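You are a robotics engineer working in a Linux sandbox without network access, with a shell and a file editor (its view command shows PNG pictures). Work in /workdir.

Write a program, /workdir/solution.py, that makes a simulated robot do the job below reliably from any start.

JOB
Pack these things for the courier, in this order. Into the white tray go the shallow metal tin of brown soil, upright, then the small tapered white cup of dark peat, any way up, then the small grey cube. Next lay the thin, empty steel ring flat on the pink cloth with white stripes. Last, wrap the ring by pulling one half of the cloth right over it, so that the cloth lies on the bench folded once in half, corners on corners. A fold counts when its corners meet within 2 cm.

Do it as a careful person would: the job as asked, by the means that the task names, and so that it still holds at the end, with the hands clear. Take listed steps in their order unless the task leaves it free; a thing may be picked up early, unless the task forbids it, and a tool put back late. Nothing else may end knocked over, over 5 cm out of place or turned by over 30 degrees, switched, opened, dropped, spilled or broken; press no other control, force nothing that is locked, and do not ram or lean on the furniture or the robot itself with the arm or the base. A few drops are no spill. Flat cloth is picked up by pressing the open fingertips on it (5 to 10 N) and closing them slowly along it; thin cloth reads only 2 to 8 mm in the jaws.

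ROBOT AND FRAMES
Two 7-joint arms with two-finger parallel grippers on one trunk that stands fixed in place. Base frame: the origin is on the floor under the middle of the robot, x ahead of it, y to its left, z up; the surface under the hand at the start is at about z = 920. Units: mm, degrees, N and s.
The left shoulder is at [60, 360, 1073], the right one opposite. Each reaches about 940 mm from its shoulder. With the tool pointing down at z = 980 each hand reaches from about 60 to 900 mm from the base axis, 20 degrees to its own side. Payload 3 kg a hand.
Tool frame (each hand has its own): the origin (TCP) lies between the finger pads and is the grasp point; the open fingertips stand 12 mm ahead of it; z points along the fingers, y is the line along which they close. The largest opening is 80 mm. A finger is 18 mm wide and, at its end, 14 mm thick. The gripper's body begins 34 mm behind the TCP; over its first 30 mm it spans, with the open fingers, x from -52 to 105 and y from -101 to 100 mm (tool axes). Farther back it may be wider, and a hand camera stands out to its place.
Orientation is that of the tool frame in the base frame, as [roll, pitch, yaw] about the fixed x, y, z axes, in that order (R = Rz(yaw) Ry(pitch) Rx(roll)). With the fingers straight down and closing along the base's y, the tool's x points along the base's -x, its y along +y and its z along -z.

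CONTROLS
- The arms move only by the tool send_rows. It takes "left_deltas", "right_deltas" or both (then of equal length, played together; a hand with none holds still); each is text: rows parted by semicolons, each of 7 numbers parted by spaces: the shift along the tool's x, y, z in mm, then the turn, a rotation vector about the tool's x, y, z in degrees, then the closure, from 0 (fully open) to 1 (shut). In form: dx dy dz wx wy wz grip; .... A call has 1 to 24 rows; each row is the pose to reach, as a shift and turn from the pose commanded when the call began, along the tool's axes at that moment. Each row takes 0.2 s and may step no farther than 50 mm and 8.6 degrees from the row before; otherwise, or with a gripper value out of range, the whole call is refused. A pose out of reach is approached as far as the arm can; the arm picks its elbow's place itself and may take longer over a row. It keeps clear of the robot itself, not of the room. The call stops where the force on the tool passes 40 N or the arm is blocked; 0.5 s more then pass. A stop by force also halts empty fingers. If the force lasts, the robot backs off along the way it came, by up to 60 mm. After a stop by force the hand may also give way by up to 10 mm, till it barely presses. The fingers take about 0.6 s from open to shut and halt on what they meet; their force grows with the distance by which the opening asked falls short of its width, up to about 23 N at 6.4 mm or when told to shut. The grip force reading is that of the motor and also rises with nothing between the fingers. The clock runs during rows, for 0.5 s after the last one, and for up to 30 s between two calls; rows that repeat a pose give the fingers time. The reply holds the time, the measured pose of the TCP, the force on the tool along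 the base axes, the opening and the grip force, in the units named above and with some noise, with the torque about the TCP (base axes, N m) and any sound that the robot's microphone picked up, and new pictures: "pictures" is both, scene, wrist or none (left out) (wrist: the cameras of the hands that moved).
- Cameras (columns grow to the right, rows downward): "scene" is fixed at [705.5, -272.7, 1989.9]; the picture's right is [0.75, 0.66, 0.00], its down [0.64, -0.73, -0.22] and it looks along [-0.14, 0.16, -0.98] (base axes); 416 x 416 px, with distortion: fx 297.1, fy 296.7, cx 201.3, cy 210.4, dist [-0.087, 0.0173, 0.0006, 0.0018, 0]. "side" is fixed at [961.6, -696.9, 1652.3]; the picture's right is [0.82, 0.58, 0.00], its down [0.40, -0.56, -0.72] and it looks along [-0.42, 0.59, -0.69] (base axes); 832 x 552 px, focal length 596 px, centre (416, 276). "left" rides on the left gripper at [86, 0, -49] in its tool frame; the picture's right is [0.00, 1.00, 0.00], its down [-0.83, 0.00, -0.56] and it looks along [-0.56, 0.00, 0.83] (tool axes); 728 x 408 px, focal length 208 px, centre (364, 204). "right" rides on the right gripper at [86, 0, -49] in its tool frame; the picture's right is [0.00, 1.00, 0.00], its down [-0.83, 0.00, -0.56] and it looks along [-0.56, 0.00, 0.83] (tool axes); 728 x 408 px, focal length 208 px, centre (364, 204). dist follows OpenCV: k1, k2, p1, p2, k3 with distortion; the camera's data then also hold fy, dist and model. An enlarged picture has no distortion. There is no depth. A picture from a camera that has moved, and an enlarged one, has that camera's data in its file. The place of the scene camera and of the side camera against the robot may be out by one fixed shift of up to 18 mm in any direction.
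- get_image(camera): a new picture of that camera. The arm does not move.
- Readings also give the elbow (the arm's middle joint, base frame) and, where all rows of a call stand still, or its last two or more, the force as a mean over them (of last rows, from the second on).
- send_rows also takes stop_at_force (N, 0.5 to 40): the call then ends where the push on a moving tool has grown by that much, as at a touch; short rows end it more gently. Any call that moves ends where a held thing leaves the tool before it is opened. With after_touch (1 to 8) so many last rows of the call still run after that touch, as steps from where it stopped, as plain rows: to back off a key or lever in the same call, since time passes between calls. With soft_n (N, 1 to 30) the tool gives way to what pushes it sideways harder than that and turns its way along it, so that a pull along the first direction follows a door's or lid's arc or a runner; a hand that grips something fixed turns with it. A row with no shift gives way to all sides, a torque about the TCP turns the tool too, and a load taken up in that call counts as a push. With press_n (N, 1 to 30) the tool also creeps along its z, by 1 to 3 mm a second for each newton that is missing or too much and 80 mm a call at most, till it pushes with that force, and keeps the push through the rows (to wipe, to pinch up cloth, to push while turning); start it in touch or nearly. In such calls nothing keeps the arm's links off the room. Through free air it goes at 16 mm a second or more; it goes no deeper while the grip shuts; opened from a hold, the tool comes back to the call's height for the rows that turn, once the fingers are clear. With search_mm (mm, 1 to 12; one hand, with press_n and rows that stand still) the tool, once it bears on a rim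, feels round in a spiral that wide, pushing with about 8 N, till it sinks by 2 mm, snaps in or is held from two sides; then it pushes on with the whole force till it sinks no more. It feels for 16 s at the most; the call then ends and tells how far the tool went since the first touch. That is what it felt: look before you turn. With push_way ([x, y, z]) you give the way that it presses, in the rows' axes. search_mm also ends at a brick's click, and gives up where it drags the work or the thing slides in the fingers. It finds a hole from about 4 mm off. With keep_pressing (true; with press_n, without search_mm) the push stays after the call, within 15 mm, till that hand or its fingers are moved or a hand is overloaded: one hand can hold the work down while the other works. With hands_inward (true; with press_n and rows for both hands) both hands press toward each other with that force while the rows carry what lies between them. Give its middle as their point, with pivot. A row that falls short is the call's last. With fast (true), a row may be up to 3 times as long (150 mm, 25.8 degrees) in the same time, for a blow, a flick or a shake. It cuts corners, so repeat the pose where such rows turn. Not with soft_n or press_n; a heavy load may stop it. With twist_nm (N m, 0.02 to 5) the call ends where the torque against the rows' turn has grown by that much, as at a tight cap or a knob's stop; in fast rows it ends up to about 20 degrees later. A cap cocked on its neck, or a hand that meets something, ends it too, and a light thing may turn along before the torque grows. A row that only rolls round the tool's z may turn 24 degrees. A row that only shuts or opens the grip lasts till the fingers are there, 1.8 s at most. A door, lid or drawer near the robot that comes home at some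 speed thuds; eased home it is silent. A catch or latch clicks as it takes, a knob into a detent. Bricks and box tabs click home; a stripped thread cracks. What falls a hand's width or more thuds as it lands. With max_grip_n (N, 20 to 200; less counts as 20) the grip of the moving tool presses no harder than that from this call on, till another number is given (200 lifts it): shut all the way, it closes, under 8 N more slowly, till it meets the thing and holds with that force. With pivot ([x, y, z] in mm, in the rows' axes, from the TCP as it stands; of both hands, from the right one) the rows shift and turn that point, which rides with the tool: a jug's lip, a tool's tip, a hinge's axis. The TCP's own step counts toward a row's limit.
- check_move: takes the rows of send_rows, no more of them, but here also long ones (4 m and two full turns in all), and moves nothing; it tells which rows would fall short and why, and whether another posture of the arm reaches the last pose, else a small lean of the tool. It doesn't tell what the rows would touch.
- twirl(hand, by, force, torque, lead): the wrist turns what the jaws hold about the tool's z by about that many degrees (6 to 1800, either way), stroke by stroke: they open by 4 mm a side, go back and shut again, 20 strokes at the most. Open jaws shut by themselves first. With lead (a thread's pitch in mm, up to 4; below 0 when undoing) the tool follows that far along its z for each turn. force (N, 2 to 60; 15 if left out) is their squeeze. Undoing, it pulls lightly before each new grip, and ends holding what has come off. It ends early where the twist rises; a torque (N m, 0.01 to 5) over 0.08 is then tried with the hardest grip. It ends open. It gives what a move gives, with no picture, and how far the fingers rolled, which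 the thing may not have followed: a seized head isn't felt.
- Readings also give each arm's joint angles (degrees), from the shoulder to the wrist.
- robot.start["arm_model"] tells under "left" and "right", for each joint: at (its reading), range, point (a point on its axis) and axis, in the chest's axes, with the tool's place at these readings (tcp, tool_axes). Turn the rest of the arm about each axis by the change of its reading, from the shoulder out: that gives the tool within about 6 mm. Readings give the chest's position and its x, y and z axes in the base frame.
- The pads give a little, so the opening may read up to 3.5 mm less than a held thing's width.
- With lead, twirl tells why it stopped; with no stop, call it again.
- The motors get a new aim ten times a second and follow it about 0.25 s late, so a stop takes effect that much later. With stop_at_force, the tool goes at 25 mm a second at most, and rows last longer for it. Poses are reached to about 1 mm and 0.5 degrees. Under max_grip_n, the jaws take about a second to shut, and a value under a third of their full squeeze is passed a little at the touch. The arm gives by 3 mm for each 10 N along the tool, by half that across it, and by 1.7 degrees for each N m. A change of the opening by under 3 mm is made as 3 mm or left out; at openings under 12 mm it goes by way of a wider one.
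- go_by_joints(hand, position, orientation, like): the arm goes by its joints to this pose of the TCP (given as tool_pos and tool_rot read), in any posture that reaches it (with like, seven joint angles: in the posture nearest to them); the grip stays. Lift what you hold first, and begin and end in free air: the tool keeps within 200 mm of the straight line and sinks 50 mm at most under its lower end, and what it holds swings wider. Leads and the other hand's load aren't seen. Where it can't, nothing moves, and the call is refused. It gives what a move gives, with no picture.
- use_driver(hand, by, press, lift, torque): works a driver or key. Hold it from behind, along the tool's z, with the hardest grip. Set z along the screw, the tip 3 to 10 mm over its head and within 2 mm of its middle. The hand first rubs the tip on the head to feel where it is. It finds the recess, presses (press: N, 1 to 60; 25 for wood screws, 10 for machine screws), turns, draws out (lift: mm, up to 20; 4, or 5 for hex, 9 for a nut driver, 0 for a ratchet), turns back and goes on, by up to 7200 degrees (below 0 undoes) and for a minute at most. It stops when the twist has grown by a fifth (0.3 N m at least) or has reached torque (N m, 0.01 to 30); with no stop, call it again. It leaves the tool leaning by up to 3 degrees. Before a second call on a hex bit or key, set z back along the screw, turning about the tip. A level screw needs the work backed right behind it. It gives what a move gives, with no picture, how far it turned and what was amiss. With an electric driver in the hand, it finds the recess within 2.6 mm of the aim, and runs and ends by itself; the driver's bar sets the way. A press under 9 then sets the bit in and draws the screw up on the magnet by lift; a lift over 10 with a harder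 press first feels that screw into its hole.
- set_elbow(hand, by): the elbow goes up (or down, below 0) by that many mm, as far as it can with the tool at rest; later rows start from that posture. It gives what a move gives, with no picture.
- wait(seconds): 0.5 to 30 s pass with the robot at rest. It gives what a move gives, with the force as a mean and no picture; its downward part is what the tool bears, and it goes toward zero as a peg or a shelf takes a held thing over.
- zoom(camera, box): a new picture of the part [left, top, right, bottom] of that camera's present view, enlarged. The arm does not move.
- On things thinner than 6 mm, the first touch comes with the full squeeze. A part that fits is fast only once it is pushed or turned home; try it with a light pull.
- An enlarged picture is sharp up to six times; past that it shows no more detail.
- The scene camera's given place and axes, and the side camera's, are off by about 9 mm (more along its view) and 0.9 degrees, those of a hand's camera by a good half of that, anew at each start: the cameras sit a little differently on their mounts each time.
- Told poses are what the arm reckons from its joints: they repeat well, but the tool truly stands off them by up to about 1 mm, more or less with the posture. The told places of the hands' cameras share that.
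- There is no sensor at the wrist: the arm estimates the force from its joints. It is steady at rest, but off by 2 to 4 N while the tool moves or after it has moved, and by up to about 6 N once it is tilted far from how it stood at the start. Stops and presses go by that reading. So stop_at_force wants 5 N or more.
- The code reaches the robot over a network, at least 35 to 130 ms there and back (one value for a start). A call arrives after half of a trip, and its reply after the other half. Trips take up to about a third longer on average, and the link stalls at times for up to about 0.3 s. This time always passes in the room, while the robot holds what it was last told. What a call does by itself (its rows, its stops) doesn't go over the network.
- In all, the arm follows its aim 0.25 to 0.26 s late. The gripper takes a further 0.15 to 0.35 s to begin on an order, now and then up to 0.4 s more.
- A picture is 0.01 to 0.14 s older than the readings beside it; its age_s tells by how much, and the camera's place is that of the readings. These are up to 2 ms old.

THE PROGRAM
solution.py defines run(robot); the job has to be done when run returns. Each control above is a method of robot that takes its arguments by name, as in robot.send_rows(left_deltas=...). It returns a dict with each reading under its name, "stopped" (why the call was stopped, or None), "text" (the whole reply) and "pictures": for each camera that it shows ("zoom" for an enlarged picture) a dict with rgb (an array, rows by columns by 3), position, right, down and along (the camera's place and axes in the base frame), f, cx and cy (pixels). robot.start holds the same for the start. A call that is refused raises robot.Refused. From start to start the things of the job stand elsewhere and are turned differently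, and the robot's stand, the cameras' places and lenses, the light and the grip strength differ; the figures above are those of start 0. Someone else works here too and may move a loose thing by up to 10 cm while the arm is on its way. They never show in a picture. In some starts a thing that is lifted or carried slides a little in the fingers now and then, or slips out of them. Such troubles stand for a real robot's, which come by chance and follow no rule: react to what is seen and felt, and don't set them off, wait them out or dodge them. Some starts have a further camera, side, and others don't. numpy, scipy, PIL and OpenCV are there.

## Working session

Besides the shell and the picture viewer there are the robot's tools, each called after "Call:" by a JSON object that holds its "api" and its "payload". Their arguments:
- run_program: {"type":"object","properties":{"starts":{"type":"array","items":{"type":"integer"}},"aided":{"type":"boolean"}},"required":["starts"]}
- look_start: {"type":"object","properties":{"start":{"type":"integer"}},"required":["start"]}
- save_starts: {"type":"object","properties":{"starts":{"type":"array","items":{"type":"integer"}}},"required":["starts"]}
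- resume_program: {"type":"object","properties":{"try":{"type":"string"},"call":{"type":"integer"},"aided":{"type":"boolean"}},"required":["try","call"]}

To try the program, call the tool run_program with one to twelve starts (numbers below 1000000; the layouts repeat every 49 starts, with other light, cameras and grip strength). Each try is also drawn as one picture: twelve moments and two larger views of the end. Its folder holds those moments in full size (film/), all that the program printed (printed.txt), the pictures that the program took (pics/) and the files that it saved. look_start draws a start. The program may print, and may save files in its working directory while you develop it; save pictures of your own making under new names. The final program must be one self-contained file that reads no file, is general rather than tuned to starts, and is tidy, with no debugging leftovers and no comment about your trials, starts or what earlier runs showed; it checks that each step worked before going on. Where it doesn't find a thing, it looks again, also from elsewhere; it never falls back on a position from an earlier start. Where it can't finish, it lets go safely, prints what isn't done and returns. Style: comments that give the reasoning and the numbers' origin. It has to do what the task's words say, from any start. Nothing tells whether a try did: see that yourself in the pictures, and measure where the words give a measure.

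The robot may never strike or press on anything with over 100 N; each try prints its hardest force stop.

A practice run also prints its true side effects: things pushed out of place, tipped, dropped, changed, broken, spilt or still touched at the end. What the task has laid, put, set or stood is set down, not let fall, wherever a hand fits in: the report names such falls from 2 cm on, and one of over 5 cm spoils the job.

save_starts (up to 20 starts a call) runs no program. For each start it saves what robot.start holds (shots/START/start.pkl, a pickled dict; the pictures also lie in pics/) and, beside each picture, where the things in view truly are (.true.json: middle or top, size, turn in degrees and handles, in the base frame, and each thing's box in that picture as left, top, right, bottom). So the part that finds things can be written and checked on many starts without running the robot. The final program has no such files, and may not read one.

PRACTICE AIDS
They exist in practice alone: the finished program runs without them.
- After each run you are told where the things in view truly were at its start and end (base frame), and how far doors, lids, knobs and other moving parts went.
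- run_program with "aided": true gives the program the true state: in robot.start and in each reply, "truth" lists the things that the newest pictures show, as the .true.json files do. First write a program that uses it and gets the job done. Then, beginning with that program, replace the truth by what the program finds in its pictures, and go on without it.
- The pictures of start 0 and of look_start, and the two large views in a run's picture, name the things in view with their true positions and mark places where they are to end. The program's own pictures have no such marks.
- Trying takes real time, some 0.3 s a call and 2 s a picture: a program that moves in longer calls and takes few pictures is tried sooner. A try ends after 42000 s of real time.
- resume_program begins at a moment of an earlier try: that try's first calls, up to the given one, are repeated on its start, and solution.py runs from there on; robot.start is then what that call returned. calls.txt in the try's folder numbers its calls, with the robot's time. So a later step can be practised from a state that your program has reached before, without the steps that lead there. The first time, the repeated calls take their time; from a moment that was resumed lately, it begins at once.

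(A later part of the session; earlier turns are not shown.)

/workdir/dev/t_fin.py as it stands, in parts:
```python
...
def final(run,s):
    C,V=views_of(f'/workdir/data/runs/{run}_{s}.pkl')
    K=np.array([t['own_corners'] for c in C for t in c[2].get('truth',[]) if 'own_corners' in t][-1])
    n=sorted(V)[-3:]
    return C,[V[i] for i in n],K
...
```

```bash
cd /workdir && sed -n 1600,1880p solution.py
```

```text
                self.carry_to(hand, kind, grip)  # the arm may hide the tray: step back for a clear view
                stepped_back = TRAY in self.update(self.look(pose[:2], hand), pose[:2], kind)
                if not stepped_back:
                    raise Lost("the tray is not where it was")
                continue
            if norm(self.places(kind)[0].mean(0) - places.mean(0)) > 5:
                stepped_back = False
                continue
            above = rig.pose[hand].copy()
            short = rig.lower(hand, opened(at_height(pose, pose[2] - 1), 0))
            if rig.width(hand) < kind.half[1]:
                raise Trouble(f"the {kind.name} slipped out of the fingers")
            if short < 18:  # it may have slid down in the fingers; the tray's rim is 26 mm high
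                self.note(holding(thing, grip, pose))
                return self.release(hand, kind, pose[5])
            felt.append(replace(holding(thing, grip, pose), kind=PEG))  # something unseen lies there
            self.carry(hand, kind, [above], GENTLE)
        raise Trouble(f"the place for the {kind.name} is not clear")

    def release(self, hand, kind, opening):
        rig = self.rig
        rig.jaws(hand, max(opening, rig.width(hand) + 8), max_grip_n=200)
        rig.load[hand] = None
        self.rise(hand, kind)

    def rise(self, hand, kind):
        pose = self.rig.pose[hand]
        self.rig.move({hand: [at_height(pose, max(pose[2], BENCH + kind.height + HOVER + 10))]}, (15, 3, 80))

    def unload(self, hand, kind, pose):
        """Set down at this pose what the hand still holds, if anything, and draw back."""
        rig = self.rig
        if rig.load[hand] is not None and rig.width(hand) > kind.half[1]:
            with suppress(Trouble):
                self.carry(hand, kind, [at_height(rig.pose[hand], max(pose[2] + CARRY, rig.pose[hand][2]))], GENTLE)
                self.carry_to(hand, kind, pose)
                rig.lower(hand, opened(pose, 0))
            if rig.width(hand) > kind.half[1] and rig.pose[hand][2] > pose[2] + 18:
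                raise Trouble(f"the {kind.name} can't be set down")
        if rig.load[hand] is not None:
            self.note(replace(self.things[kind], xy=rig.pose[hand][:2].copy()))
        if rig.width(hand) < kind.half[1]:  # empty jaws open only once they are clear of the thing
            self.rise(hand, kind)
        self.release(hand, kind, pose[5])

    def bring(self, kind):
        """One step of the packing: do it, look at the result, and do it again if need be."""
        for needed in (TRAY, kind):
            if needed not in self.things:
                self.search(needed)
        failed = []
        for _ in range(8):
            if self.in_place(kind):
                return
            hand, grip = self.approach(kind, failed)
            if self.in_place(kind):  # so the look from near by says
                return
            kind = self.things[kind].kind  # as it stands or lies now
            try:
                self.take(hand, kind, grip)
                self.put(hand, kind, grip)
            except Trouble as trouble:
                print(f"Trying again: {trouble}.")
                slipped = self.rig.load[hand] is not None and self.rig.width(hand) < kind.half[1]
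                if not slipped and not isinstance(trouble, Lost):
                    failed.append((hand, grip))
                self.unload(hand, kind, grip)  # back where it came from
                self.search(TRAY if isinstance(trouble, Lost) else kind)
                continue
            place = self.things[kind].xy
            seen = self.update(self.look(place, hand), place)
            if kind not in seen:
                self.search(kind)
            elif kind is not RING and TRAY not in seen:
                self.search(TRAY)
        if not self.in_place(kind):
            raise Trouble(f"the {kind.name} would not stay where it was put")

    def pack(self, kind):
        """Put a thing into the tray. Before and after, see to any that should be there and isn't."""
        for due in 2 * list(SEATS)[:list(SEATS).index(kind) + 1]:
            self.bring(due)

    def check_tray(self):
        """A last look at the tray, as the arms have worked beside it since it was packed."""
        place = self.things[TRAY].xy
        seen = self.update(self.look_down(place), place)
        for kind in (TRAY, *SEATS):
            if kind not in seen:
                self.search(kind)
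        self.pack(CUBE)

    def lay_ring(self):
        self.choose_fold()
        self.bring(RING)

    # ---- the cloth

    def cloth_in_place(self, views):
        shift = self.cloth.shift(views, self.cloth.middle, 190)
        return shift is not None and norm(shift) < 6

    def find_cloth(self, views=()):
        """Measure the cloth anew, from both sides with the hands that are free."""
        rig, middle = self.rig, self.cloth.middle
        free = [hand for hand in HANDS if rig.load[hand] is None]
        aside = 170 if len(free) == 2 else 300  # clear of a hand that holds the ring over the cloth
        for yaw in (90, 45):  # in any one picture a finger may hide a corner
            for hand in free:
                pose = np.r_[middle + (0, SIDE[hand] * aside), 1260, -SIDE[hand] * yaw, 25, 80]
                rig.tried({hand: route(hand, rig.pose[hand], drawn_in(hand, pose), self.obstacles())})
            views = [*views, *self.look(middle, *free)]
        cloth = Cloth(views, middle)
        # With a side out by more than the fold may miss by, a pull would only crumple it.
        if abs(cloth.sides - self.cloth.sides.mean()).max() > FOLD_MISS:
            raise Trouble("the cloth no longer lies open and flat")
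        self.cloth = cloth

    def choose_fold(self):
        """Choose the easiest fold that the two arms can make without meeting."""
        options = []
        for fold in folds(self.cloth.corners):
            ends = {hand: fold.ends(hand, self.obstacles(RING)) for hand in HANDS}
            # Of two that are alike, rather the one toward the robot.
            options.append((sum(end[0] for end in ends.values()) + 0.1 * fold.way[0], fold, ends))
        options.sort(key=lambda option: option[0])
        for cost, fold, ends in options + options[:1]:
            self.way = fold.way
            if self.rig.can_follow({hand: [at_height(PARK[hand], 1250)] for hand in HANDS},
                                   {hand: [at_height(ends[hand][1], BENCH + 90)] for hand in HANDS},
                                   {hand: fold.arc(*ends[hand][1:], 0, 180)[::6] for hand in HANDS}):
                return

    def fold(self):
        return max(folds(self.cloth.corners), key=lambda fold: fold.way @ self.way)

    def over_corners(self):
        """Bring both hands over their corners and measure these from near by. Returns the fold."""
        for _ in range(3):
            fold = self.fold()
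            self.go({hand: at_height(fold.ends(hand, self.obstacles(RING))[1], BENCH + 90) for hand in HANDS})
            views = self.look(fold.middle, *HANDS)
            self.update(views, fold.middle)
            if not self.cloth_in_place(views):
                self.find_cloth()
            elif not self.in_place(RING):
                self.bring(RING)
            else:
                for hand in HANDS:
                    edge = fold.pose(hand, fold.source[hand], 0, 0, 0, 0)[:2]
                    fold.inset[hand] -= self.cloth.bulge(views, edge, -fold.way)
                return fold
        raise Trouble("the cloth and the ring do not lie still")

    def press(self, openings, force):
        """Press the fingertips of both hands on the cloth, for one row at each of these openings."""
        self.rig.play({hand: np.array([opened(self.rig.pose[hand], opening) for opening in openings])
                       for hand in HANDS}, press_n=force)

    def holds_cloth(self):
        return all(self.rig.width(hand) > 0.9 for hand in HANDS)  # thin cloth reads 2 mm or more

    def swing(self, fold, ends, first, last):
        self.rig.play({hand: steps([self.rig.pose[hand], *fold.arc(*ends[hand], first, last)], STEADY)
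                       for hand in HANDS})

    def smooth(self, fold):
        """Let go, stroke the tabs open with the rear fingers, press their bends flat and draw the edge straight."""
        rig, wide = self.rig, fold.STROKE_OPENING
        start = {hand: rig.pose[hand].copy() for hand in HANDS}

        def move(pace, *points):
            rig.move({hand: [np.r_[pose[:2] + along * fold.way, fold.PINCH_Z + up, pose[3:5], wide]
                             for along, up in points] for hand, pose in start.items()}, pace)

        # The rear fingertip goes from 20 mm behind the TCP onto the bend, 6 mm over the lower layer.
        move((10, 3, 12), (0, fold.RELEASE_Z - fold.PINCH_Z))
        move((14, 3, 30), (0, 6), (fold.STROKE, 6))
        self.press([wide] * 4, 7)
        # The lower layer is taut between the hands, so only the slack upper one goes along with them.
        rig.play({hand: np.linspace(pose, pose + np.r_[SIDE[hand] * fold.SPREAD * fold.left, 0, 0, 0, 0], 5)[1:]
                  for hand, pose in rig.pose.items()}, press_n=5)
        rig.move({hand: [at_height(pose, BENCH + 80)] for hand, pose in rig.pose.items()}, (20, 3, 30))

    def pull_over(self):
        """One try at the fold. Returns it with its corners as last seen, or None if a grip failed."""
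        rig, fold = self.rig, self.over_corners()
        ends = {hand: fold.ends(hand, self.obstacles(RING))[1:] for hand in HANDS}
        rig.move({hand: [at_height(ends[hand][0], fold.PINCH_Z + 4)] for hand in HANDS}, STEADY)
        self.press([fold.OPENING] * 5, 7)
        self.press([*np.linspace(fold.OPENING, 0, 9)[1:], 0], 7)
        if self.holds_cloth():
            self.swing(fold, ends, 20, 90)
        if self.holds_cloth():
            # The pinch drags the cloth along, by nearly half of the jaws' opening.
            views = self.look(fold.middle, *HANDS)
            for hand in HANDS:
                shift = self.cloth.shift(views, fold.target[hand])
                shift = -12 * fold.way if shift is None else shift
                ends[hand][1][:2] += shift
                fold.target[hand] = fold.target[hand] + shift
            self.swing(fold, ends, 100, 180)
        if self.holds_cloth():
            self.smooth(fold)
            return fold
        # Lay the cloth open again with whichever hand still has it.
        pinch, release = ends["left"]
        gone = np.clip((rig.pose["left"] - pinch)[:2] @ fold.way / norm((release - pinch)[:2]), 0, 1)
        if gone > 0.02:
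            self.swing(fold, ends, np.degrees(np.arccos(1 - 2 * gone)), 20)
            rig.move({hand: [opened(at_height(ends[hand][0], fold.RELEASE_Z), 0)] for hand in HANDS}, STEADY)
        rig.move({hand: [opened(rig.pose[hand], 30), opened(at_height(rig.pose[hand], BENCH + 80), 30)]
                  for hand in HANDS}, (20, 3, 12))
        return None

    def check_fold(self, fold):
        """Measure by how much the corners on each side miss each other, and see that the ring is hidden."""
        # The hands go back along their arc, which is known to be clear, to halfway down the sides.
        rig = self.rig
        rig.tried({hand: [fold.pose(hand, fold.target[hand], -70, BENCH + 160, *rig.pose[hand][4:])] for hand in HANDS})
        views = self.look(fold.middle + 75 * fold.way, *HANDS)
        for hand in HANDS:
            outward, target = SIDE[hand] * fold.left, fold.target[hand]
            corner = cloth_corner(views, target, outward + fold.way)
            beyond = pink_reach(views, target - 150 * fold.way - 35 * outward, -fold.way, 40)
            if corner is None or beyond is None:
                raise Trouble(f"the fold is not to be seen on the {hand}")
            # The outline shows only a top corner that sticks out. One that falls short is given away by
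            # the crease: of the side's length, what isn't in the lower layer or the bend (4 mm) is on top.
            out = np.maximum([(corner - target) @ fold.way, (corner - target) @ outward], 0)
            over = self.cloth.sides.mean() - 4 - 2 * (150 + beyond)
            miss = max(norm(out), abs(over))
            if miss > FOLD_MISS:
                raise Trouble(f"the cloth's corners on the {hand} miss each other by {miss:.0f} mm")
        if spot(RING, views, self.things[RING].xy, 125, []).score > FOUND:
            raise Trouble("the ring is not covered")

    def wrap_ring(self):
        for _ in range(4):
            if fold := self.pull_over():
                return self.check_fold(fold)
            print("Trying again: a hand lost the cloth.")
            self.find_cloth()
        raise Trouble("the fingers would not hold the cloth")

    def let_go(self):
        """Set down whatever is still held, open the jaws and raise the hands."""
        rig = self.rig
        for hand in HANDS:
            if rig.pose[hand][5] == 0:
                short = rig.lower(hand, at_height(rig.pose[hand], BENCH + 18))
                if short > 3 and not rig.reading["stopped"]:
                    print(f"The {hand} hand can't set down what it holds, and keeps hold of it.")
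                    continue
                rig.jaws(hand, min(rig.width(hand) + 20, 80))
            if rig.pose[hand][2] < BENCH + 150:
                rig.play({hand: steps([rig.pose[hand], at_height(rig.pose[hand], BENCH + 170)], STEADY)})


def run(robot):
    job = Job(robot)
    todo = [("finding the things", job.survey),
            ("the tin into the tray", lambda: job.pack(TIN)),
            ("the cup into the tray", lambda: job.pack(CUP)),
            ("the cube into the tray", lambda: job.pack(CUBE)),
            ("the ring onto the cloth", job.lay_ring),
            ("the fold over the ring", job.wrap_ring),
            ("the last look at the tray", job.check_tray)]
    try:
        while todo:
            todo[0][1]()
            print(f"Done: {todo.pop(0)[0]}.")
    except Exception as trouble:  # whatever went wrong, the hands still have to let go
        print(f"Not done: {'; '.join(name for name, _ in todo)}. Reason: {trouble}.")
    job.let_go()
```

Call:
{"api": "run_program", "payload": {"starts": [40,41,42,43,44,45,46,47,48,893,894,897]}}

```text
start 40: the program ran to its end; ended at 146 s after 104 calls; force stops 0; side effects: none; picture: runs/046_start40/film.png
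truly, at the start (base frame, mm): wet soil tin middle [270.0, 127.0, 934.0], turned 109.0 degrees; sample tray middle [525.0, 196.0, 935.0], turned -2.0 degrees; peat crucible middle [372.0, 198.0, 940.0], turned 164.0 degrees; test mortar cube middle [269.0, 217.0, 945.0], turned -21.0 degrees; specimen ring middle [747.0, -55.0, 930.0], turned -124.0 degrees; dish cloth middle [461.0, -121.0, 921.0], its own corners [[305.0, 37.0, 921.0], [303.0, -265.0, 921.0], [607.0, -274.0, 921.0], [609.0, 29.0, 921.0]], 100% lying open; island right side top [550.0, -50.0, 920.0], turned -90.0 degrees; rubber bung middle [674.0, 240.0, 934.0], turned -90.0 degrees; red clay sample bag middle [820.0, 180.0, 929.0]
truly, at the end (base frame, mm): wet soil tin middle [519.0, 164.0, 938.0], turned 105.0 degrees; sample tray middle [525.0, 196.0, 935.0], turned -2.0 degrees; peat crucible middle [501.0, 230.0, 944.0], turned 103.0 degrees; test mortar cube middle [575.0, 206.0, 949.0], turned 9.0 degrees; specimen ring middle [494.0, -121.0, 931.0], turned -124.0 degrees; dish cloth middle [526.0, -125.0, 925.0], its own corners [[606.0, 25.0, 929.0], [591.0, -273.0, 924.0], [594.0, -276.0, 921.0], [605.0, 25.0, 921.0]], 51% lying open; island right side top [550.0, -50.0, 920.0], turned -90.0 degrees; rubber bung middle [674.0, 240.0, 934.0], turned -90.0 degrees; red clay sample bag middle [820.0, 180.0, 929.0]
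truly, parts that move: core cabinet left drawer slides from 0 (shut) to 360 (open) mm: 0 at the start, 0 to 0 on the way, 0 at the end; core cabinet right drawer slides from 0 (shut) to 360 (open) mm: 0 at the start, 0 to 0 on the way, 0 at the end
Done: finding the things.
Done: the tin into the tray.
Done: the cup into the tray.
Done: the cube into the tray.
Done: the ring onto the cloth.
Done: the fold over the ring.
Done: the last look at the tray.

start 41: the program ran to its end; ended at 151 s after 109 calls; force stops 0; side effects: none; picture: runs/046_start41/film.png
truly, at the start (base frame, mm): wet soil tin middle [638.0, 255.0, 934.0], turned -28.0 degrees; sample tray middle [765.0, 55.0, 935.0], turned -135.0 degrees; peat crucible middle [601.0, 161.0, 940.0], turned -130.0 degrees; test mortar cube middle [757.0, 354.0, 945.0], turned 144.0 degrees; specimen ring middle [846.0, -215.0, 930.0], turned -24.0 degrees; dish cloth middle [523.0, -129.0, 921.0], its own corners [[525.0, 94.0, 921.0], [310.0, -119.0, 921.0], [519.0, -339.0, 921.0], [734.0, -127.0, 921.0]], 100% lying open; island right side top [636.0, -141.0, 920.0], turned -135.0 degrees; rubber stamp middle [820.0, -424.0, 959.0], turned -45.0 degrees
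truly, at the end (base frame, mm): wet soil tin middle [732.0, 72.0, 938.0], turned -88.0 degrees; sample tray middle [765.0, 55.0, 935.0], turned -135.0 degrees; peat crucible middle [766.0, 16.0, 944.0], turned -145.0 degrees; test mortar cube middle [802.0, 75.0, 949.0], turned -157.0 degrees; specimen ring middle [500.0, -146.0, 931.0], turned -23.0 degrees; dish cloth middle [480.0, -170.0, 925.0], its own corners [[320.0, -109.0, 927.0], [319.0, -109.0, 921.0], [525.0, -330.0, 921.0], [529.0, -321.0, 925.0]], 52% lying open; island right side top [636.0, -141.0, 920.0], turned -135.0 degrees; rubber bung middle [921.0, -15.0, 934.0], turned -135.0 degrees
Done: finding the things.
Done: the tin into the tray.
Done: the cup into the tray.
Done: the cube into the tray.
Done: the ring onto the cloth.
Done: the fold over the ring.
Done: the last look at the tray.

start 42: the program ran to its end; ended at 159 s after 104 calls; force stops 0; side effects: none; picture: runs/046_start42/film.png
truly, at the start (base frame, mm): wet soil tin middle [391.0, 178.0, 934.0], turned -136.0 degrees; sample tray middle [649.0, 137.0, 935.0], turned 173.0 degrees; peat crucible middle [395.0, 334.0, 940.0], turned 149.0 degrees; test mortar cube middle [489.0, 290.0, 945.0], turned -90.0 degrees; specimen ring middle [842.0, -242.0, 930.0], turned -146.0 degrees; dish cloth middle [561.0, -121.0, 921.0], its own corners [[405.0, 38.0, 921.0], [403.0, -265.0, 921.0], [707.0, -273.0, 921.0], [709.0, 29.0, 921.0]], 100% lying open; island right side top [650.0, -50.0, 920.0], turned -90.0 degrees; rubber bung middle [792.0, 240.0, 934.0], turned -90.0 degrees
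truly, at the end (base frame, mm): wet soil tin middle [633.0, 105.0, 938.0], turned 119.0 degrees; sample tray middle [649.0, 137.0, 935.0], turned 173.0 degrees; peat crucible middle [626.0, 171.0, 944.0], turned -135.0 degrees; test mortar cube middle [699.0, 144.0, 949.0], turned 0.0 degrees; specimen ring middle [525.0, -116.0, 931.0], turned -148.0 degrees; dish cloth middle [492.0, -119.0, 925.0], its own corners [[419.0, 38.0, 921.0], [415.0, -265.0, 921.0], [413.0, -264.0, 926.0], [427.0, 34.0, 924.0]], 50% lying open; island right side top [650.0, -50.0, 920.0], turned -90.0 degrees; rubber bung middle [792.0, 240.0, 934.0], turned -90.0 degrees; red clay sample bag middle [920.0, 180.0, 929.0]
truly, parts that move: core cabinet left drawer slides from 0 (shut) to 360 (open) mm: 0 at the start, 0 to 0 on the way, 0 at the end; core cabinet right drawer slides from 0 (shut) to 360 (open) mm: 0 at the start, 0 to 0 on the way, 0 at the end
Done: finding the things.
Done: the tin into the tray.
Done: the cup into the tray.
Done: the cube into the tray.
Done: the ring onto the cloth.
Done: the fold over the ring.
Done: the last look at the tray.

start 43: the program ran to its end; ended at 150 s after 104 calls; force stops 0; side effects: none; picture: runs/046_start43/film.png
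truly, at the start (base frame, mm): wet soil tin middle [348.0, 124.0, 934.0], turned 53.0 degrees; sample tray middle [564.0, 162.0, 935.0], turned 80.0 degrees; peat crucible middle [316.0, -1.0, 940.0], turned 176.0 degrees; test mortar cube middle [338.0, 252.0, 945.0], turned -159.0 degrees; specimen ring middle [755.0, -111.0, 930.0], turned -107.0 degrees; dish cloth middle [511.0, -171.0, 921.0], its own corners [[355.0, -13.0, 921.0], [353.0, -315.0, 921.0], [657.0, -324.0, 921.0], [659.0, -21.0, 921.0]], 100% lying open; island right side top [600.0, -100.0, 920.0], turned -90.0 degrees; rubber bung middle [706.0, 190.0, 934.0], turned -90.0 degrees
truly, at the end (base frame, mm): wet soil tin middle [595.0, 143.0, 938.0], turned 83.0 degrees; sample tray middle [564.0, 162.0, 935.0], turned 80.0 degrees; peat crucible middle [527.0, 143.0, 944.0], turned 131.0 degrees; test mortar cube middle [558.0, 210.0, 949.0], turned 82.0 degrees; specimen ring middle [541.0, -170.0, 931.0], turned -106.0 degrees; dish cloth middle [572.0, -172.0, 925.0], its own corners [[651.0, -21.0, 923.0], [641.0, -319.0, 924.0], [645.0, -322.0, 921.0], [647.0, -20.0, 921.0]], 51% lying open; island right side top [600.0, -100.0, 920.0], turned -90.0 degrees; rubber bung middle [706.0, 190.0, 934.0], turned -90.0 degrees; red clay sample bag middle [870.0, 130.0, 929.0]
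truly, parts that move: core cabinet left drawer slides from 0 (shut) to 360 (open) mm: 0 at the start, 0 to 0 on the way, 0 at the end; core cabinet right drawer slides from 0 (shut) to 360 (open) mm: 0 at the start, 0 to 0 on the way, 0 at the end
Done: finding the things.
Done: the tin into the tray.
Done: the cup into the tray.
Done: the cube into the tray.
Done: the ring onto the cloth.
Done: the fold over the ring.
Done: the last look at the tray.

start 44: the program ran to its end; ended at 148 s after 104 calls; force stops 0; side effects: none; picture: runs/046_start44/film.png
truly, at the start (base frame, mm): wet soil tin middle [394.0, 83.0, 934.0], turned -147.0 degrees; sample tray middle [564.0, 161.0, 935.0], turned -10.0 degrees; peat crucible middle [317.0, -141.0, 940.0], turned 81.0 degrees; test mortar cube middle [317.0, 273.0, 945.0], turned 16.0 degrees; specimen ring middle [717.0, -55.0, 930.0], turned -14.0 degrees; dish cloth middle [511.0, -171.0, 921.0], its own corners [[355.0, -13.0, 921.0], [353.0, -315.0, 921.0], [657.0, -324.0, 921.0], [659.0, -21.0, 921.0]], 100% lying open; island right side top [600.0, -100.0, 920.0], turned -90.0 degrees; rubber bung middle [720.0, 190.0, 934.0], turned -90.0 degrees; rubber stamp middle [930.0, -170.0, 959.0], turned 0.0 degrees
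truly, at the end (base frame, mm): wet soil tin middle [569.0, 125.0, 938.0], turned 123.0 degrees; sample tray middle [564.0, 161.0, 935.0], turned -10.0 degrees; peat crucible middle [593.0, 186.0, 944.0], turned 109.0 degrees; test mortar cube middle [519.0, 184.0, 949.0], turned -14.0 degrees; specimen ring middle [540.0, -167.0, 931.0], turned -13.0 degrees; dish cloth middle [571.0, -172.0, 925.0], its own corners [[649.0, -19.0, 924.0], [640.0, -317.0, 923.0], [644.0, -321.0, 921.0], [645.0, -20.0, 921.0]], 52% lying open; island right side top [600.0, -100.0, 920.0], turned -90.0 degrees; rubber bung middle [720.0, 190.0, 934.0], turned -90.0 degrees; red clay sample bag middle [870.0, 130.0, 929.0]
truly, parts that move: core cabinet left drawer slides from 0 (shut) to 360 (open) mm: 0 at the start, 0 to 0 on the way, 0 at the end; core cabinet right drawer slides from 0 (shut) to 360 (open) mm: 0 at the start, 0 to 0 on the way, 0 at the end
Done: finding the things.
Done: the tin into the tray.
Done: the cup into the tray.
Done: the cube into the tray.
Done: the ring onto the cloth.
Done: the fold over the ring.
Done: the last look at the tray.

start 45: the program ran to its end; ended at 150 s after 104 calls; force stops 0; side effects: none; picture: runs/046_start45/film.png
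truly, at the start (base frame, mm): wet soil tin middle [426.0, 229.0, 934.0], turned 85.0 degrees; sample tray middle [586.0, 111.0, 935.0], turned 1.0 degrees; peat crucible middle [327.0, 164.0, 940.0], turned -38.0 degrees; test mortar cube middle [336.0, 285.0, 945.0], turned -153.0 degrees; specimen ring middle [762.0, -108.0, 930.0], turned -37.0 degrees; dish cloth middle [511.0, -171.0, 921.0], its own corners [[355.0, -13.0, 921.0], [353.0, -315.0, 921.0], [657.0, -324.0, 921.0], [659.0, -21.0, 921.0]], 100% lying open; island right side top [600.0, -100.0, 920.0], turned -90.0 degrees; rubber bung middle [736.0, 190.0, 934.0], turned -90.0 degrees; red clay sample bag middle [870.0, 130.0, 929.0]
truly, at the end (base frame, mm): wet soil tin middle [580.0, 76.0, 938.0], turned 85.0 degrees; sample tray middle [586.0, 111.0, 935.0], turned 1.0 degrees; peat crucible middle [559.0, 143.0, 944.0], turned -54.0 degrees; test mortar cube middle [628.0, 127.0, 949.0], turned -140.0 degrees; specimen ring middle [544.0, -168.0, 931.0], turned -38.0 degrees; dish cloth middle [575.0, -173.0, 925.0], its own corners [[659.0, -24.0, 928.0], [639.0, -321.0, 924.0], [643.0, -324.0, 921.0], [650.0, -22.0, 921.0]], 52% lying open; island right side top [600.0, -100.0, 920.0], turned -90.0 degrees; rubber bung middle [736.0, 190.0, 934.0], turned -90.0 degrees; red clay sample bag middle [870.0, 130.0, 929.0]
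truly, parts that move: core cabinet left drawer slides from 0 (shut) to 360 (open) mm: 0 at the start, 0 to 0 on the way, 0 at the end; core cabinet right drawer slides from 0 (shut) to 360 (open) mm: 0 at the start, 0 to 0 on the way, 0 at the end
Done: finding the things.
Done: the tin into the tray.
Done: the cup into the tray.
Done: the cube into the tray.
Done: the ring onto the cloth.
Done: the fold over the ring.
Done: the last look at the tray.

start 46: the program ran to its end; ended at 180 s after 121 calls; force stops 0; side effects: none; picture: runs/046_start46/film.png
truly, at the start (base frame, mm): wet soil tin middle [653.0, 277.0, 934.0], turned 69.0 degrees; sample tray middle [665.0, 132.0, 935.0], turned 3.0 degrees; peat crucible middle [445.0, 94.0, 940.0], turned 134.0 degrees; test mortar cube middle [428.0, 329.0, 945.0], turned -3.0 degrees; specimen ring middle [812.0, -124.0, 930.0], turned 107.0 degrees; dish cloth middle [611.0, -121.0, 921.0], its own corners [[455.0, 37.0, 921.0], [453.0, -265.0, 921.0], [757.0, -274.0, 921.0], [759.0, 29.0, 921.0]], 100% lying open; island right side top [700.0, -50.0, 920.0], turned -90.0 degrees
truly, at the end (base frame, mm): wet soil tin middle [654.0, 96.0, 938.0], turned -100.0 degrees; sample tray middle [665.0, 132.0, 935.0], turned 3.0 degrees; peat crucible middle [637.0, 164.0, 944.0], turned 74.0 degrees; test mortar cube middle [712.0, 147.0, 949.0], turned -1.0 degrees; specimen ring middle [574.0, -119.0, 931.0], turned 108.0 degrees; dish cloth middle [541.0, -120.0, 925.0], its own corners [[468.0, 37.0, 921.0], [466.0, -266.0, 921.0], [463.0, -265.0, 927.0], [475.0, 34.0, 924.0]], 51% lying open; island right side top [700.0, -50.0, 920.0], turned -90.0 degrees; rubber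 bung middle [824.0, 240.0, 934.0], turned -90.0 degrees; red clay sample bag middle [970.0, 180.0, 929.0]
truly, parts that move: core cabinet left drawer slides from 0 (shut) to 360 (open) mm: 0 at the start, 0 to 0 on the way, 0 at the end; core cabinet right drawer slides from 0 (shut) to 360 (open) mm: 0 at the start, 0 to 0 on the way, 0 at the end
Done: finding the things.
Trying again: a move was cut short (stopped in row 4 (left hand): the held thing left the tool; the commanded pose is now the measured one).
Done: the tin into the tray.
Done: the cup into the tray.
Done: the cube into the tray.
Done: the ring onto the cloth.
Done: the fold over the ring.
Done: the last look at the tray.

start 47: the program ran to its end; ended at 168 s after 124 calls; force stops 0; side effects: test mortar tipped; picture: runs/046_start47/film.png
truly, at the start (base frame, mm): wet soil tin middle [481.0, 188.0, 934.0], turned 2.0 degrees; sample tray middle [649.0, 197.0, 935.0], turned -171.0 degrees; peat crucible middle [502.0, 93.0, 940.0], turned -168.0 degrees; test mortar cube middle [485.0, 290.0, 945.0], turned -90.0 degrees; specimen ring middle [848.0, 21.0, 930.0], turned 3.0 degrees; dish cloth middle [561.0, -121.0, 921.0], its own corners [[405.0, 37.0, 921.0], [403.0, -265.0, 921.0], [707.0, -274.0, 921.0], [709.0, 29.0, 921.0]], 100% lying open; island right side top [650.0, -50.0, 920.0], turned -90.0 degrees; rubber bung middle [788.0, 240.0, 934.0], turned -90.0 degrees; rubber stamp middle [980.0, -120.0, 959.0], turned 0.0 degrees
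truly, at the end (base frame, mm): wet soil tin middle [643.0, 160.0, 938.0], turned 47.0 degrees; sample tray middle [649.0, 197.0, 935.0], turned -171.0 degrees; peat crucible middle [619.0, 228.0, 944.0], turned 162.0 degrees; test mortar cube middle [696.0, 217.0, 949.0], turned -79.0 degrees; specimen ring middle [524.0, -117.0, 931.0], turned 2.0 degrees; dish cloth middle [492.0, -119.0, 925.0], its own corners [[419.0, 38.0, 921.0], [416.0, -264.0, 921.0], [412.0, -262.0, 927.0], [428.0, 36.0, 924.0]], 50% lying open; island right side top [650.0, -50.0, 920.0], turned -90.0 degrees; rubber bung middle [788.0, 240.0, 934.0], turned -90.0 degrees; red clay sample bag middle [920.0, 180.0, 929.0]
truly, parts that move: core cabinet left drawer slides from 0 (shut) to 360 (open) mm: 0 at the start, 0 to 0 on the way, 0 at the end; core cabinet right drawer slides from 0 (shut) to 360 (open) mm: 0 at the start, 0 to 0 on the way, 0 at the end
Done: finding the things.
Done: the tin into the tray.
Done: the cup into the tray.
Trying again: a move was cut short (stopped in row 9 (left hand): the held thing left the tool; the commanded pose is now the measured one).
Done: the cube into the tray.
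Done: the ring onto the cloth.
Done: the fold over the ring.
Done: the last look at the tray.

start 48: the program ran to its end; ended at 185 s after 124 calls; force stops 0; side effects: none; picture: runs/046_start48/film.png
truly, at the start (base frame, mm): wet soil tin middle [723.0, 343.0, 934.0], turned 121.0 degrees; sample tray middle [813.0, 41.0, 935.0], turned -51.0 degrees; peat crucible middle [563.0, 160.0, 940.0], turned 77.0 degrees; test mortar cube middle [706.0, 195.0, 945.0], turned -52.0 degrees; specimen ring middle [751.0, -198.0, 930.0], turned 174.0 degrees; dish cloth middle [523.0, -129.0, 921.0], its own corners [[525.0, 94.0, 921.0], [310.0, -119.0, 921.0], [519.0, -339.0, 921.0], [734.0, -127.0, 921.0]], 100% lying open; island right side top [636.0, -141.0, 920.0], turned -135.0 degrees; rubber stamp middle [820.0, -424.0, 959.0], turned -45.0 degrees
truly, at the end (base frame, mm): wet soil tin middle [805.0, 12.0, 938.0], turned -164.0 degrees; sample tray middle [813.0, 41.0, 935.0], turned -51.0 degrees; peat crucible middle [822.0, 79.0, 944.0], turned -58.0 degrees; test mortar cube middle [757.0, 59.0, 949.0], turned -118.0 degrees; specimen ring middle [500.0, -147.0, 931.0], turned 173.0 degrees; dish cloth middle [481.0, -171.0, 925.0], its own corners [[320.0, -111.0, 926.0], [321.0, -114.0, 921.0], [530.0, -330.0, 921.0], [531.0, -321.0, 925.0]], 51% lying open; island right side top [636.0, -141.0, 920.0], turned -135.0 degrees; rubber bung middle [934.0, -29.0, 934.0], turned -135.0 degrees
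Done: finding the things.
Done: the tin into the tray.
Done: the cup into the tray.
Trying again: a move was cut short (stopped in row 18 (left hand): the held thing left the tool; the commanded pose is now the measured one).
Done: the cube into the tray.
Done: the ring onto the cloth.
Done: the fold over the ring.
Done: the last look at the tray.

start 893: the program ran to its end; ended at 172 s after 113 calls; force stops 0; side effects: none; picture: runs/046_start893/film.png
truly, at the start (base frame, mm): wet soil tin middle [756.0, 366.0, 934.0], turned 118.0 degrees; sample tray middle [817.0, 63.0, 935.0], turned 135.0 degrees; peat crucible middle [583.0, 92.0, 940.0], turned -159.0 degrees; test mortar cube middle [713.0, 268.0, 945.0], turned 0.0 degrees; specimen ring middle [836.0, -189.0, 930.0], turned -169.0 degrees; dish cloth middle [523.0, -129.0, 921.0], its own corners [[525.0, 94.0, 921.0], [310.0, -119.0, 921.0], [519.0, -339.0, 921.0], [734.0, -127.0, 921.0]], 100% lying open; island right side top [636.0, -141.0, 920.0], turned -135.0 degrees; rubber stamp middle [820.0, -424.0, 959.0], turned -45.0 degrees
truly, at the end (base frame, mm): wet soil tin middle [786.0, 49.0, 938.0], turned -143.0 degrees; sample tray middle [817.0, 63.0, 935.0], turned 135.0 degrees; peat crucible middle [823.0, 105.0, 944.0], turned 96.0 degrees; test mortar cube middle [860.0, 48.0, 949.0], turned -15.0 degrees; specimen ring middle [499.0, -146.0, 931.0], turned -164.0 degrees; dish cloth middle [478.0, -172.0, 925.0], its own corners [[316.0, -110.0, 925.0], [320.0, -111.0, 921.0], [528.0, -330.0, 921.0], [525.0, -325.0, 925.0]], 51% lying open; island right side top [636.0, -141.0, 920.0], turned -135.0 degrees; rubber bung middle [938.0, -33.0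, 934.0], turned -135.0 degrees
Done: finding the things.
Done: the tin into the tray.
Done: the cup into the tray.
Done: the cube into the tray.
Done: the ring onto the cloth.
Done: the fold over the ring.
Done: the last look at the tray.

start 894: the program ran to its end; ended at 153 s after 104 calls; force stops 0; side effects: none; picture: runs/046_start894/film.png
truly, at the start (base frame, mm): wet soil tin middle [581.0, 191.0, 934.0], turned 154.0 degrees; sample tray middle [760.0, 75.0, 935.0], turned 135.0 degrees; peat crucible middle [496.0, 105.0, 940.0], turned 100.0 degrees; test mortar cube middle [662.0, 325.0, 945.0], turned -38.0 degrees; specimen ring middle [545.0, -333.0, 930.0], turned -16.0 degrees; dish cloth middle [452.0, -129.0, 921.0], its own corners [[455.0, 94.0, 921.0], [239.0, -119.0, 921.0], [448.0, -339.0, 921.0], [664.0, -127.0, 921.0]], 100% lying open; island right side top [566.0, -141.0, 920.0], turned -135.0 degrees; rubber stamp middle [750.0, -424.0, 959.0], turned -45.0 degrees
truly, at the end (base frame, mm): wet soil tin middle [733.0, 52.0, 938.0], turned -161.0 degrees; sample tray middle [760.0, 75.0, 935.0], turned 135.0 degrees; peat crucible middle [764.0, 114.0, 944.0], turned 175.0 degrees; test mortar cube middle [803.0, 48.0, 949.0], turned -38.0 degrees; specimen ring middle [429.0, -146.0, 931.0], turned -18.0 degrees; dish cloth middle [410.0, -171.0, 925.0], its own corners [[249.0, -111.0, 923.0], [249.0, -114.0, 921.0], [460.0, -331.0, 921.0], [459.0, -322.0, 924.0]], 52% lying open; island right side top [566.0, -141.0, 920.0], turned -135.0 degrees; rubber bung middle [851.0, -16.0, 934.0], turned -135.0 degrees
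Done: finding the things.
Done: the tin into the tray.
Done: the cup into the tray.
Done: the cube into the tray.
Done: the ring onto the cloth.
Done: the fold over the ring.
Done: the last look at the tray.

start 897: the program ran to its end; ended at 153 s after 105 calls; force stops 0; side effects: none; picture: runs/046_start897/film.png
truly, at the start (base frame, mm): wet soil tin middle [387.0, 73.0, 934.0], turned 179.0 degrees; sample tray middle [526.0, 215.0, 935.0], turned -167.0 degrees; peat crucible middle [267.0, 135.0, 940.0], turned 37.0 degrees; test mortar cube middle [277.0, 252.0, 945.0], turned -63.0 degrees; specimen ring middle [724.0, -166.0, 930.0], turned -118.0 degrees; dish cloth middle [461.0, -121.0, 921.0], its own corners [[305.0, 37.0, 921.0], [303.0, -265.0, 921.0], [607.0, -274.0, 921.0], [609.0, 29.0, 921.0]], 100% lying open; island right side top [550.0, -50.0, 920.0], turned -90.0 degrees; rubber bung middle [676.0, 240.0, 934.0], turned -90.0 degrees; red clay sample bag middle [820.0, 180.0, 929.0]; rubber stamp middle [880.0, -120.0, 959.0], turned 0.0 degrees
truly, at the end (base frame, mm): wet soil tin middle [524.0, 180.0, 938.0], turned 119.0 degrees; sample tray middle [526.0, 215.0, 935.0], turned -167.0 degrees; peat crucible middle [493.0, 242.0, 944.0], turned 21.0 degrees; test mortar cube middle [570.0, 240.0, 949.0], turned -168.0 degrees; specimen ring middle [492.0, -117.0, 931.0], turned -118.0 degrees; dish cloth middle [523.0, -120.0, 925.0], its own corners [[600.0, 34.0, 924.0], [596.0, -263.0, 923.0], [595.0, -268.0, 921.0], [596.0, 33.0, 921.0]], 51% lying open; island right side top [550.0, -50.0, 920.0], turned -90.0 degrees; rubber bung middle [676.0, 240.0, 934.0], turned -90.0 degrees;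 red clay sample bag middle [820.0, 180.0, 929.0]
truly, parts that move: core cabinet left drawer slides from 0 (shut) to 360 (open) mm: 0 at the start, 0 to 0 on the way, 0 at the end; core cabinet right drawer slides from 0 (shut) to 360 (open) mm: 0 at the start, 0 to 0 on the way, 0 at the end
Done: finding the things.
Done: the tin into the tray.
Done: the cup into the tray.
Done: the cube into the tray.
Done: the ring onto the cloth.
Done: the fold over the ring.
Done: the last look at the tray.
```

```bash
cd /workdir; cp solution.py data/final046.py
ls runs/046_start47 runs/046_start47/pics runs/046_start47/film; sed -n 50,100p runs/046_start47/calls.txt | cut -c1-200
```

```text
runs/046_start47:
calls.txt
film
film.png
pics
printed.txt
solution.py

runs/046_start47/film:
00_0s.png
01_14s.png
02_35s.png
03_47s.png
04_58s.png
05_70s.png
06_89s.png
07_102s.png
08_116s.png
09_132s.png
10_159s.png
11_168s.png

runs/046_start47/pics:
000_left.json
000_left.png
000_right.json
000_right.png
000_scene.json
000_scene.png
000_side.json
000_side.png
001_zoom.json
001_zoom.png
003_left.json
003_left.png
004_right.json
004_right.png
005_zoom.json
005_zoom.png
008_left.json
008_left.png
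009_right.json
009_right.png
010_zoom.json
010_zoom.png
015_left.json
015_left.png
016_zoom.json
016_zoom.png
024_left.json
024_left.png
025_zoom.json
025_zoom.png
030_left.json
030_left.png
031_zoom.json
031_zoom.png
036_left.json
036_left.png
037_zoom.json
037_zoom.png
045_left.json
045_left.png
046_zoom.json
046_zoom.png
051_left.json
051_left.png
052_zoom.json
052_zoom.png
057_left.json
057_left.png
058_zoom.json
058_zoom.png
073_left.json
073_left.png
074_zoom.json
074_zoom.png
079_left.json
079_left.png
080_zoom.json
080_zoom.png
088_left.json
088_left.png
089_zoom.json
089_zoom.png
094_left.json
094_left.png
095_zoom.json
095_zoom.png
102_left.json
102_left.png
103_zoom.json
103_zoom.png
111_left.json
111_left.png
112_zoom.json
112_zoom.png
116_left.json
116_left.png
117_zoom.json
117_zoom.png
121_left.json
121_left.png
122_right.json
122_right.png
123_zoom.json
123_zoom.png
130_left.json
130_left.png
131_right.json
131_right.png
132_zoom.json
132_zoom.png
141_left.json
141_left.png
142_right.json
142_right.png
143_zoom.json
143_zoom.png
147_left.json
147_left.png
148_zoom.json
148_zoom.png
50 71.5 s send_rows
51 73.2 s send_rows
52 73.9 s check_move
53 76.2 s send_rows
54 77.2 s wait
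55 78.2 s send_rows
56 79.4 s send_rows
57 80.2 s send_rows
58 80.2 s check_move
59 84.0 s send_rows
60 84.0 s get_image
61 84.1 s zoom
62 86.9 s check_move
63 89.1 s send_rows
64 89.6 s check_move
65 89.6 s get_image
66 89.7 s zoom
67 93.9 s send_rows
68 95.7 s send_rows
69 97.4 s send_rows
70 98.2 s check_move
71 102.2 s send_rows
72 102.2 s get_image
73 102.3 s zoom
74 107.2 s send_rows
75 108.3 s send_rows
76 110.1 s send_rows
77 110.1 s get_image
78 110.2 s zoom
79 112.5 s check_move
80 112.8 s check_move
81 116.1 s send_rows
82 119.5 s send_rows
83 119.6 s check_move
84 119.6 s get_image
85 119.7 s zoom
86 124.9 s send_rows
87 126.1 s send_rows
88 127.9 s send_rows
89 128.0 s check_move
90 131.7 s send_rows
91 131.8 s get_image
92 131.8 s zoom
93 134.7 s send_rows
94 135.9 s send_rows
95 137.5 s send_rows
96 137.5 s get_image
97 137.6 s zoom
98 137.7 s check_move
99 141.4 s send_rows
100 141.5 s get_image
```

View /workdir/runs/046_start47/film.png

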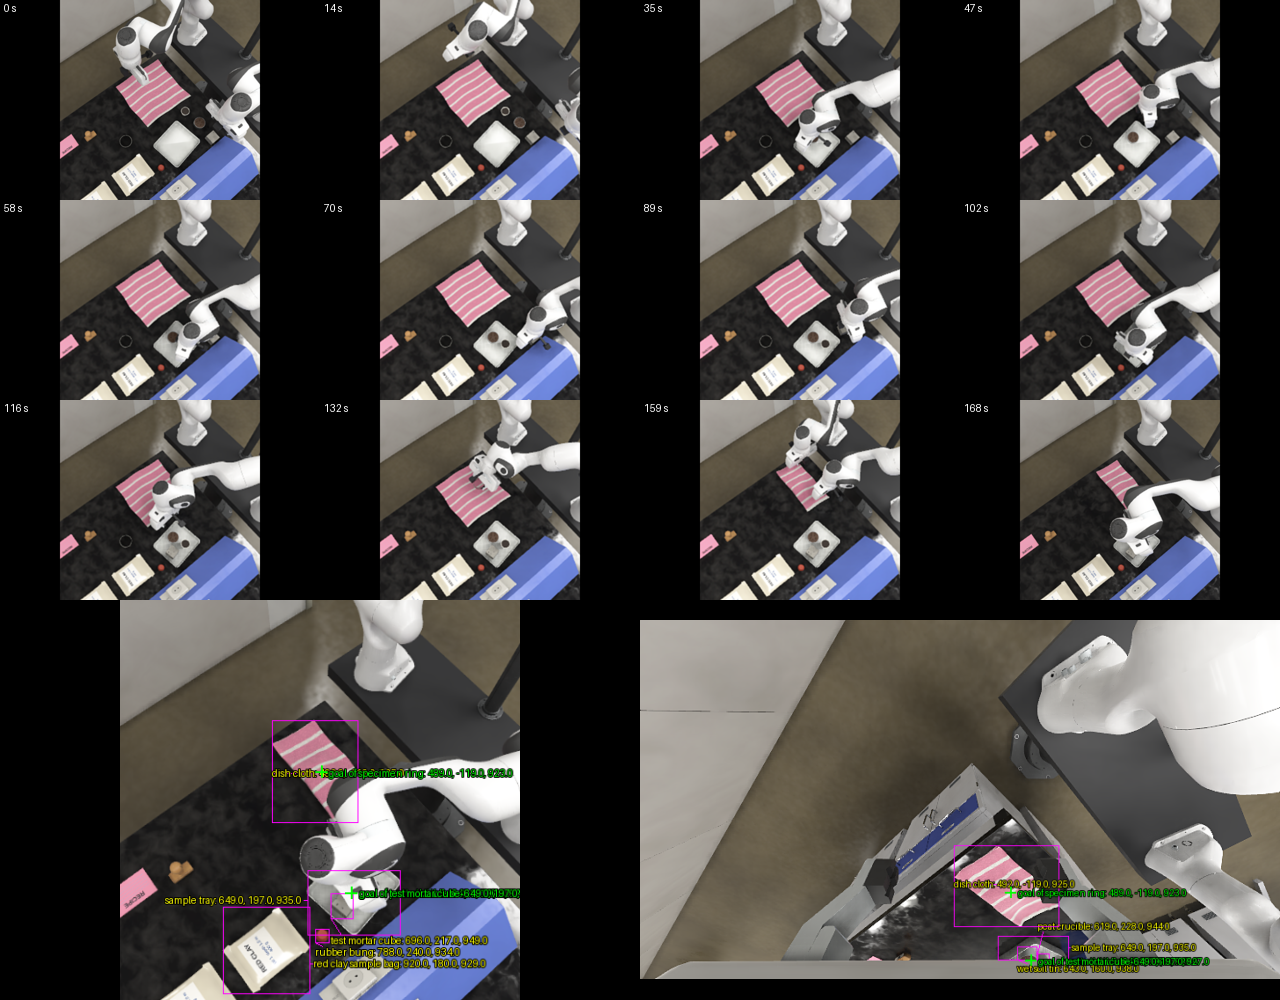

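```bash
cd /workdir; python - <<'E'
from PIL import Image
d='runs/046_start47/pics/'
ims=[Image.open(d+n+'_left.png').convert('RGB') for n in ('057','073','079','094')]
W,H=ims[0].size
o=Image.new('RGB',(2*W,2*H))
for i,m in enumerate(ims): o.paste(m,((i%2)*W,(i//2)*H))
o.save('view/c47.png')
E
```

```text
(no output)
```

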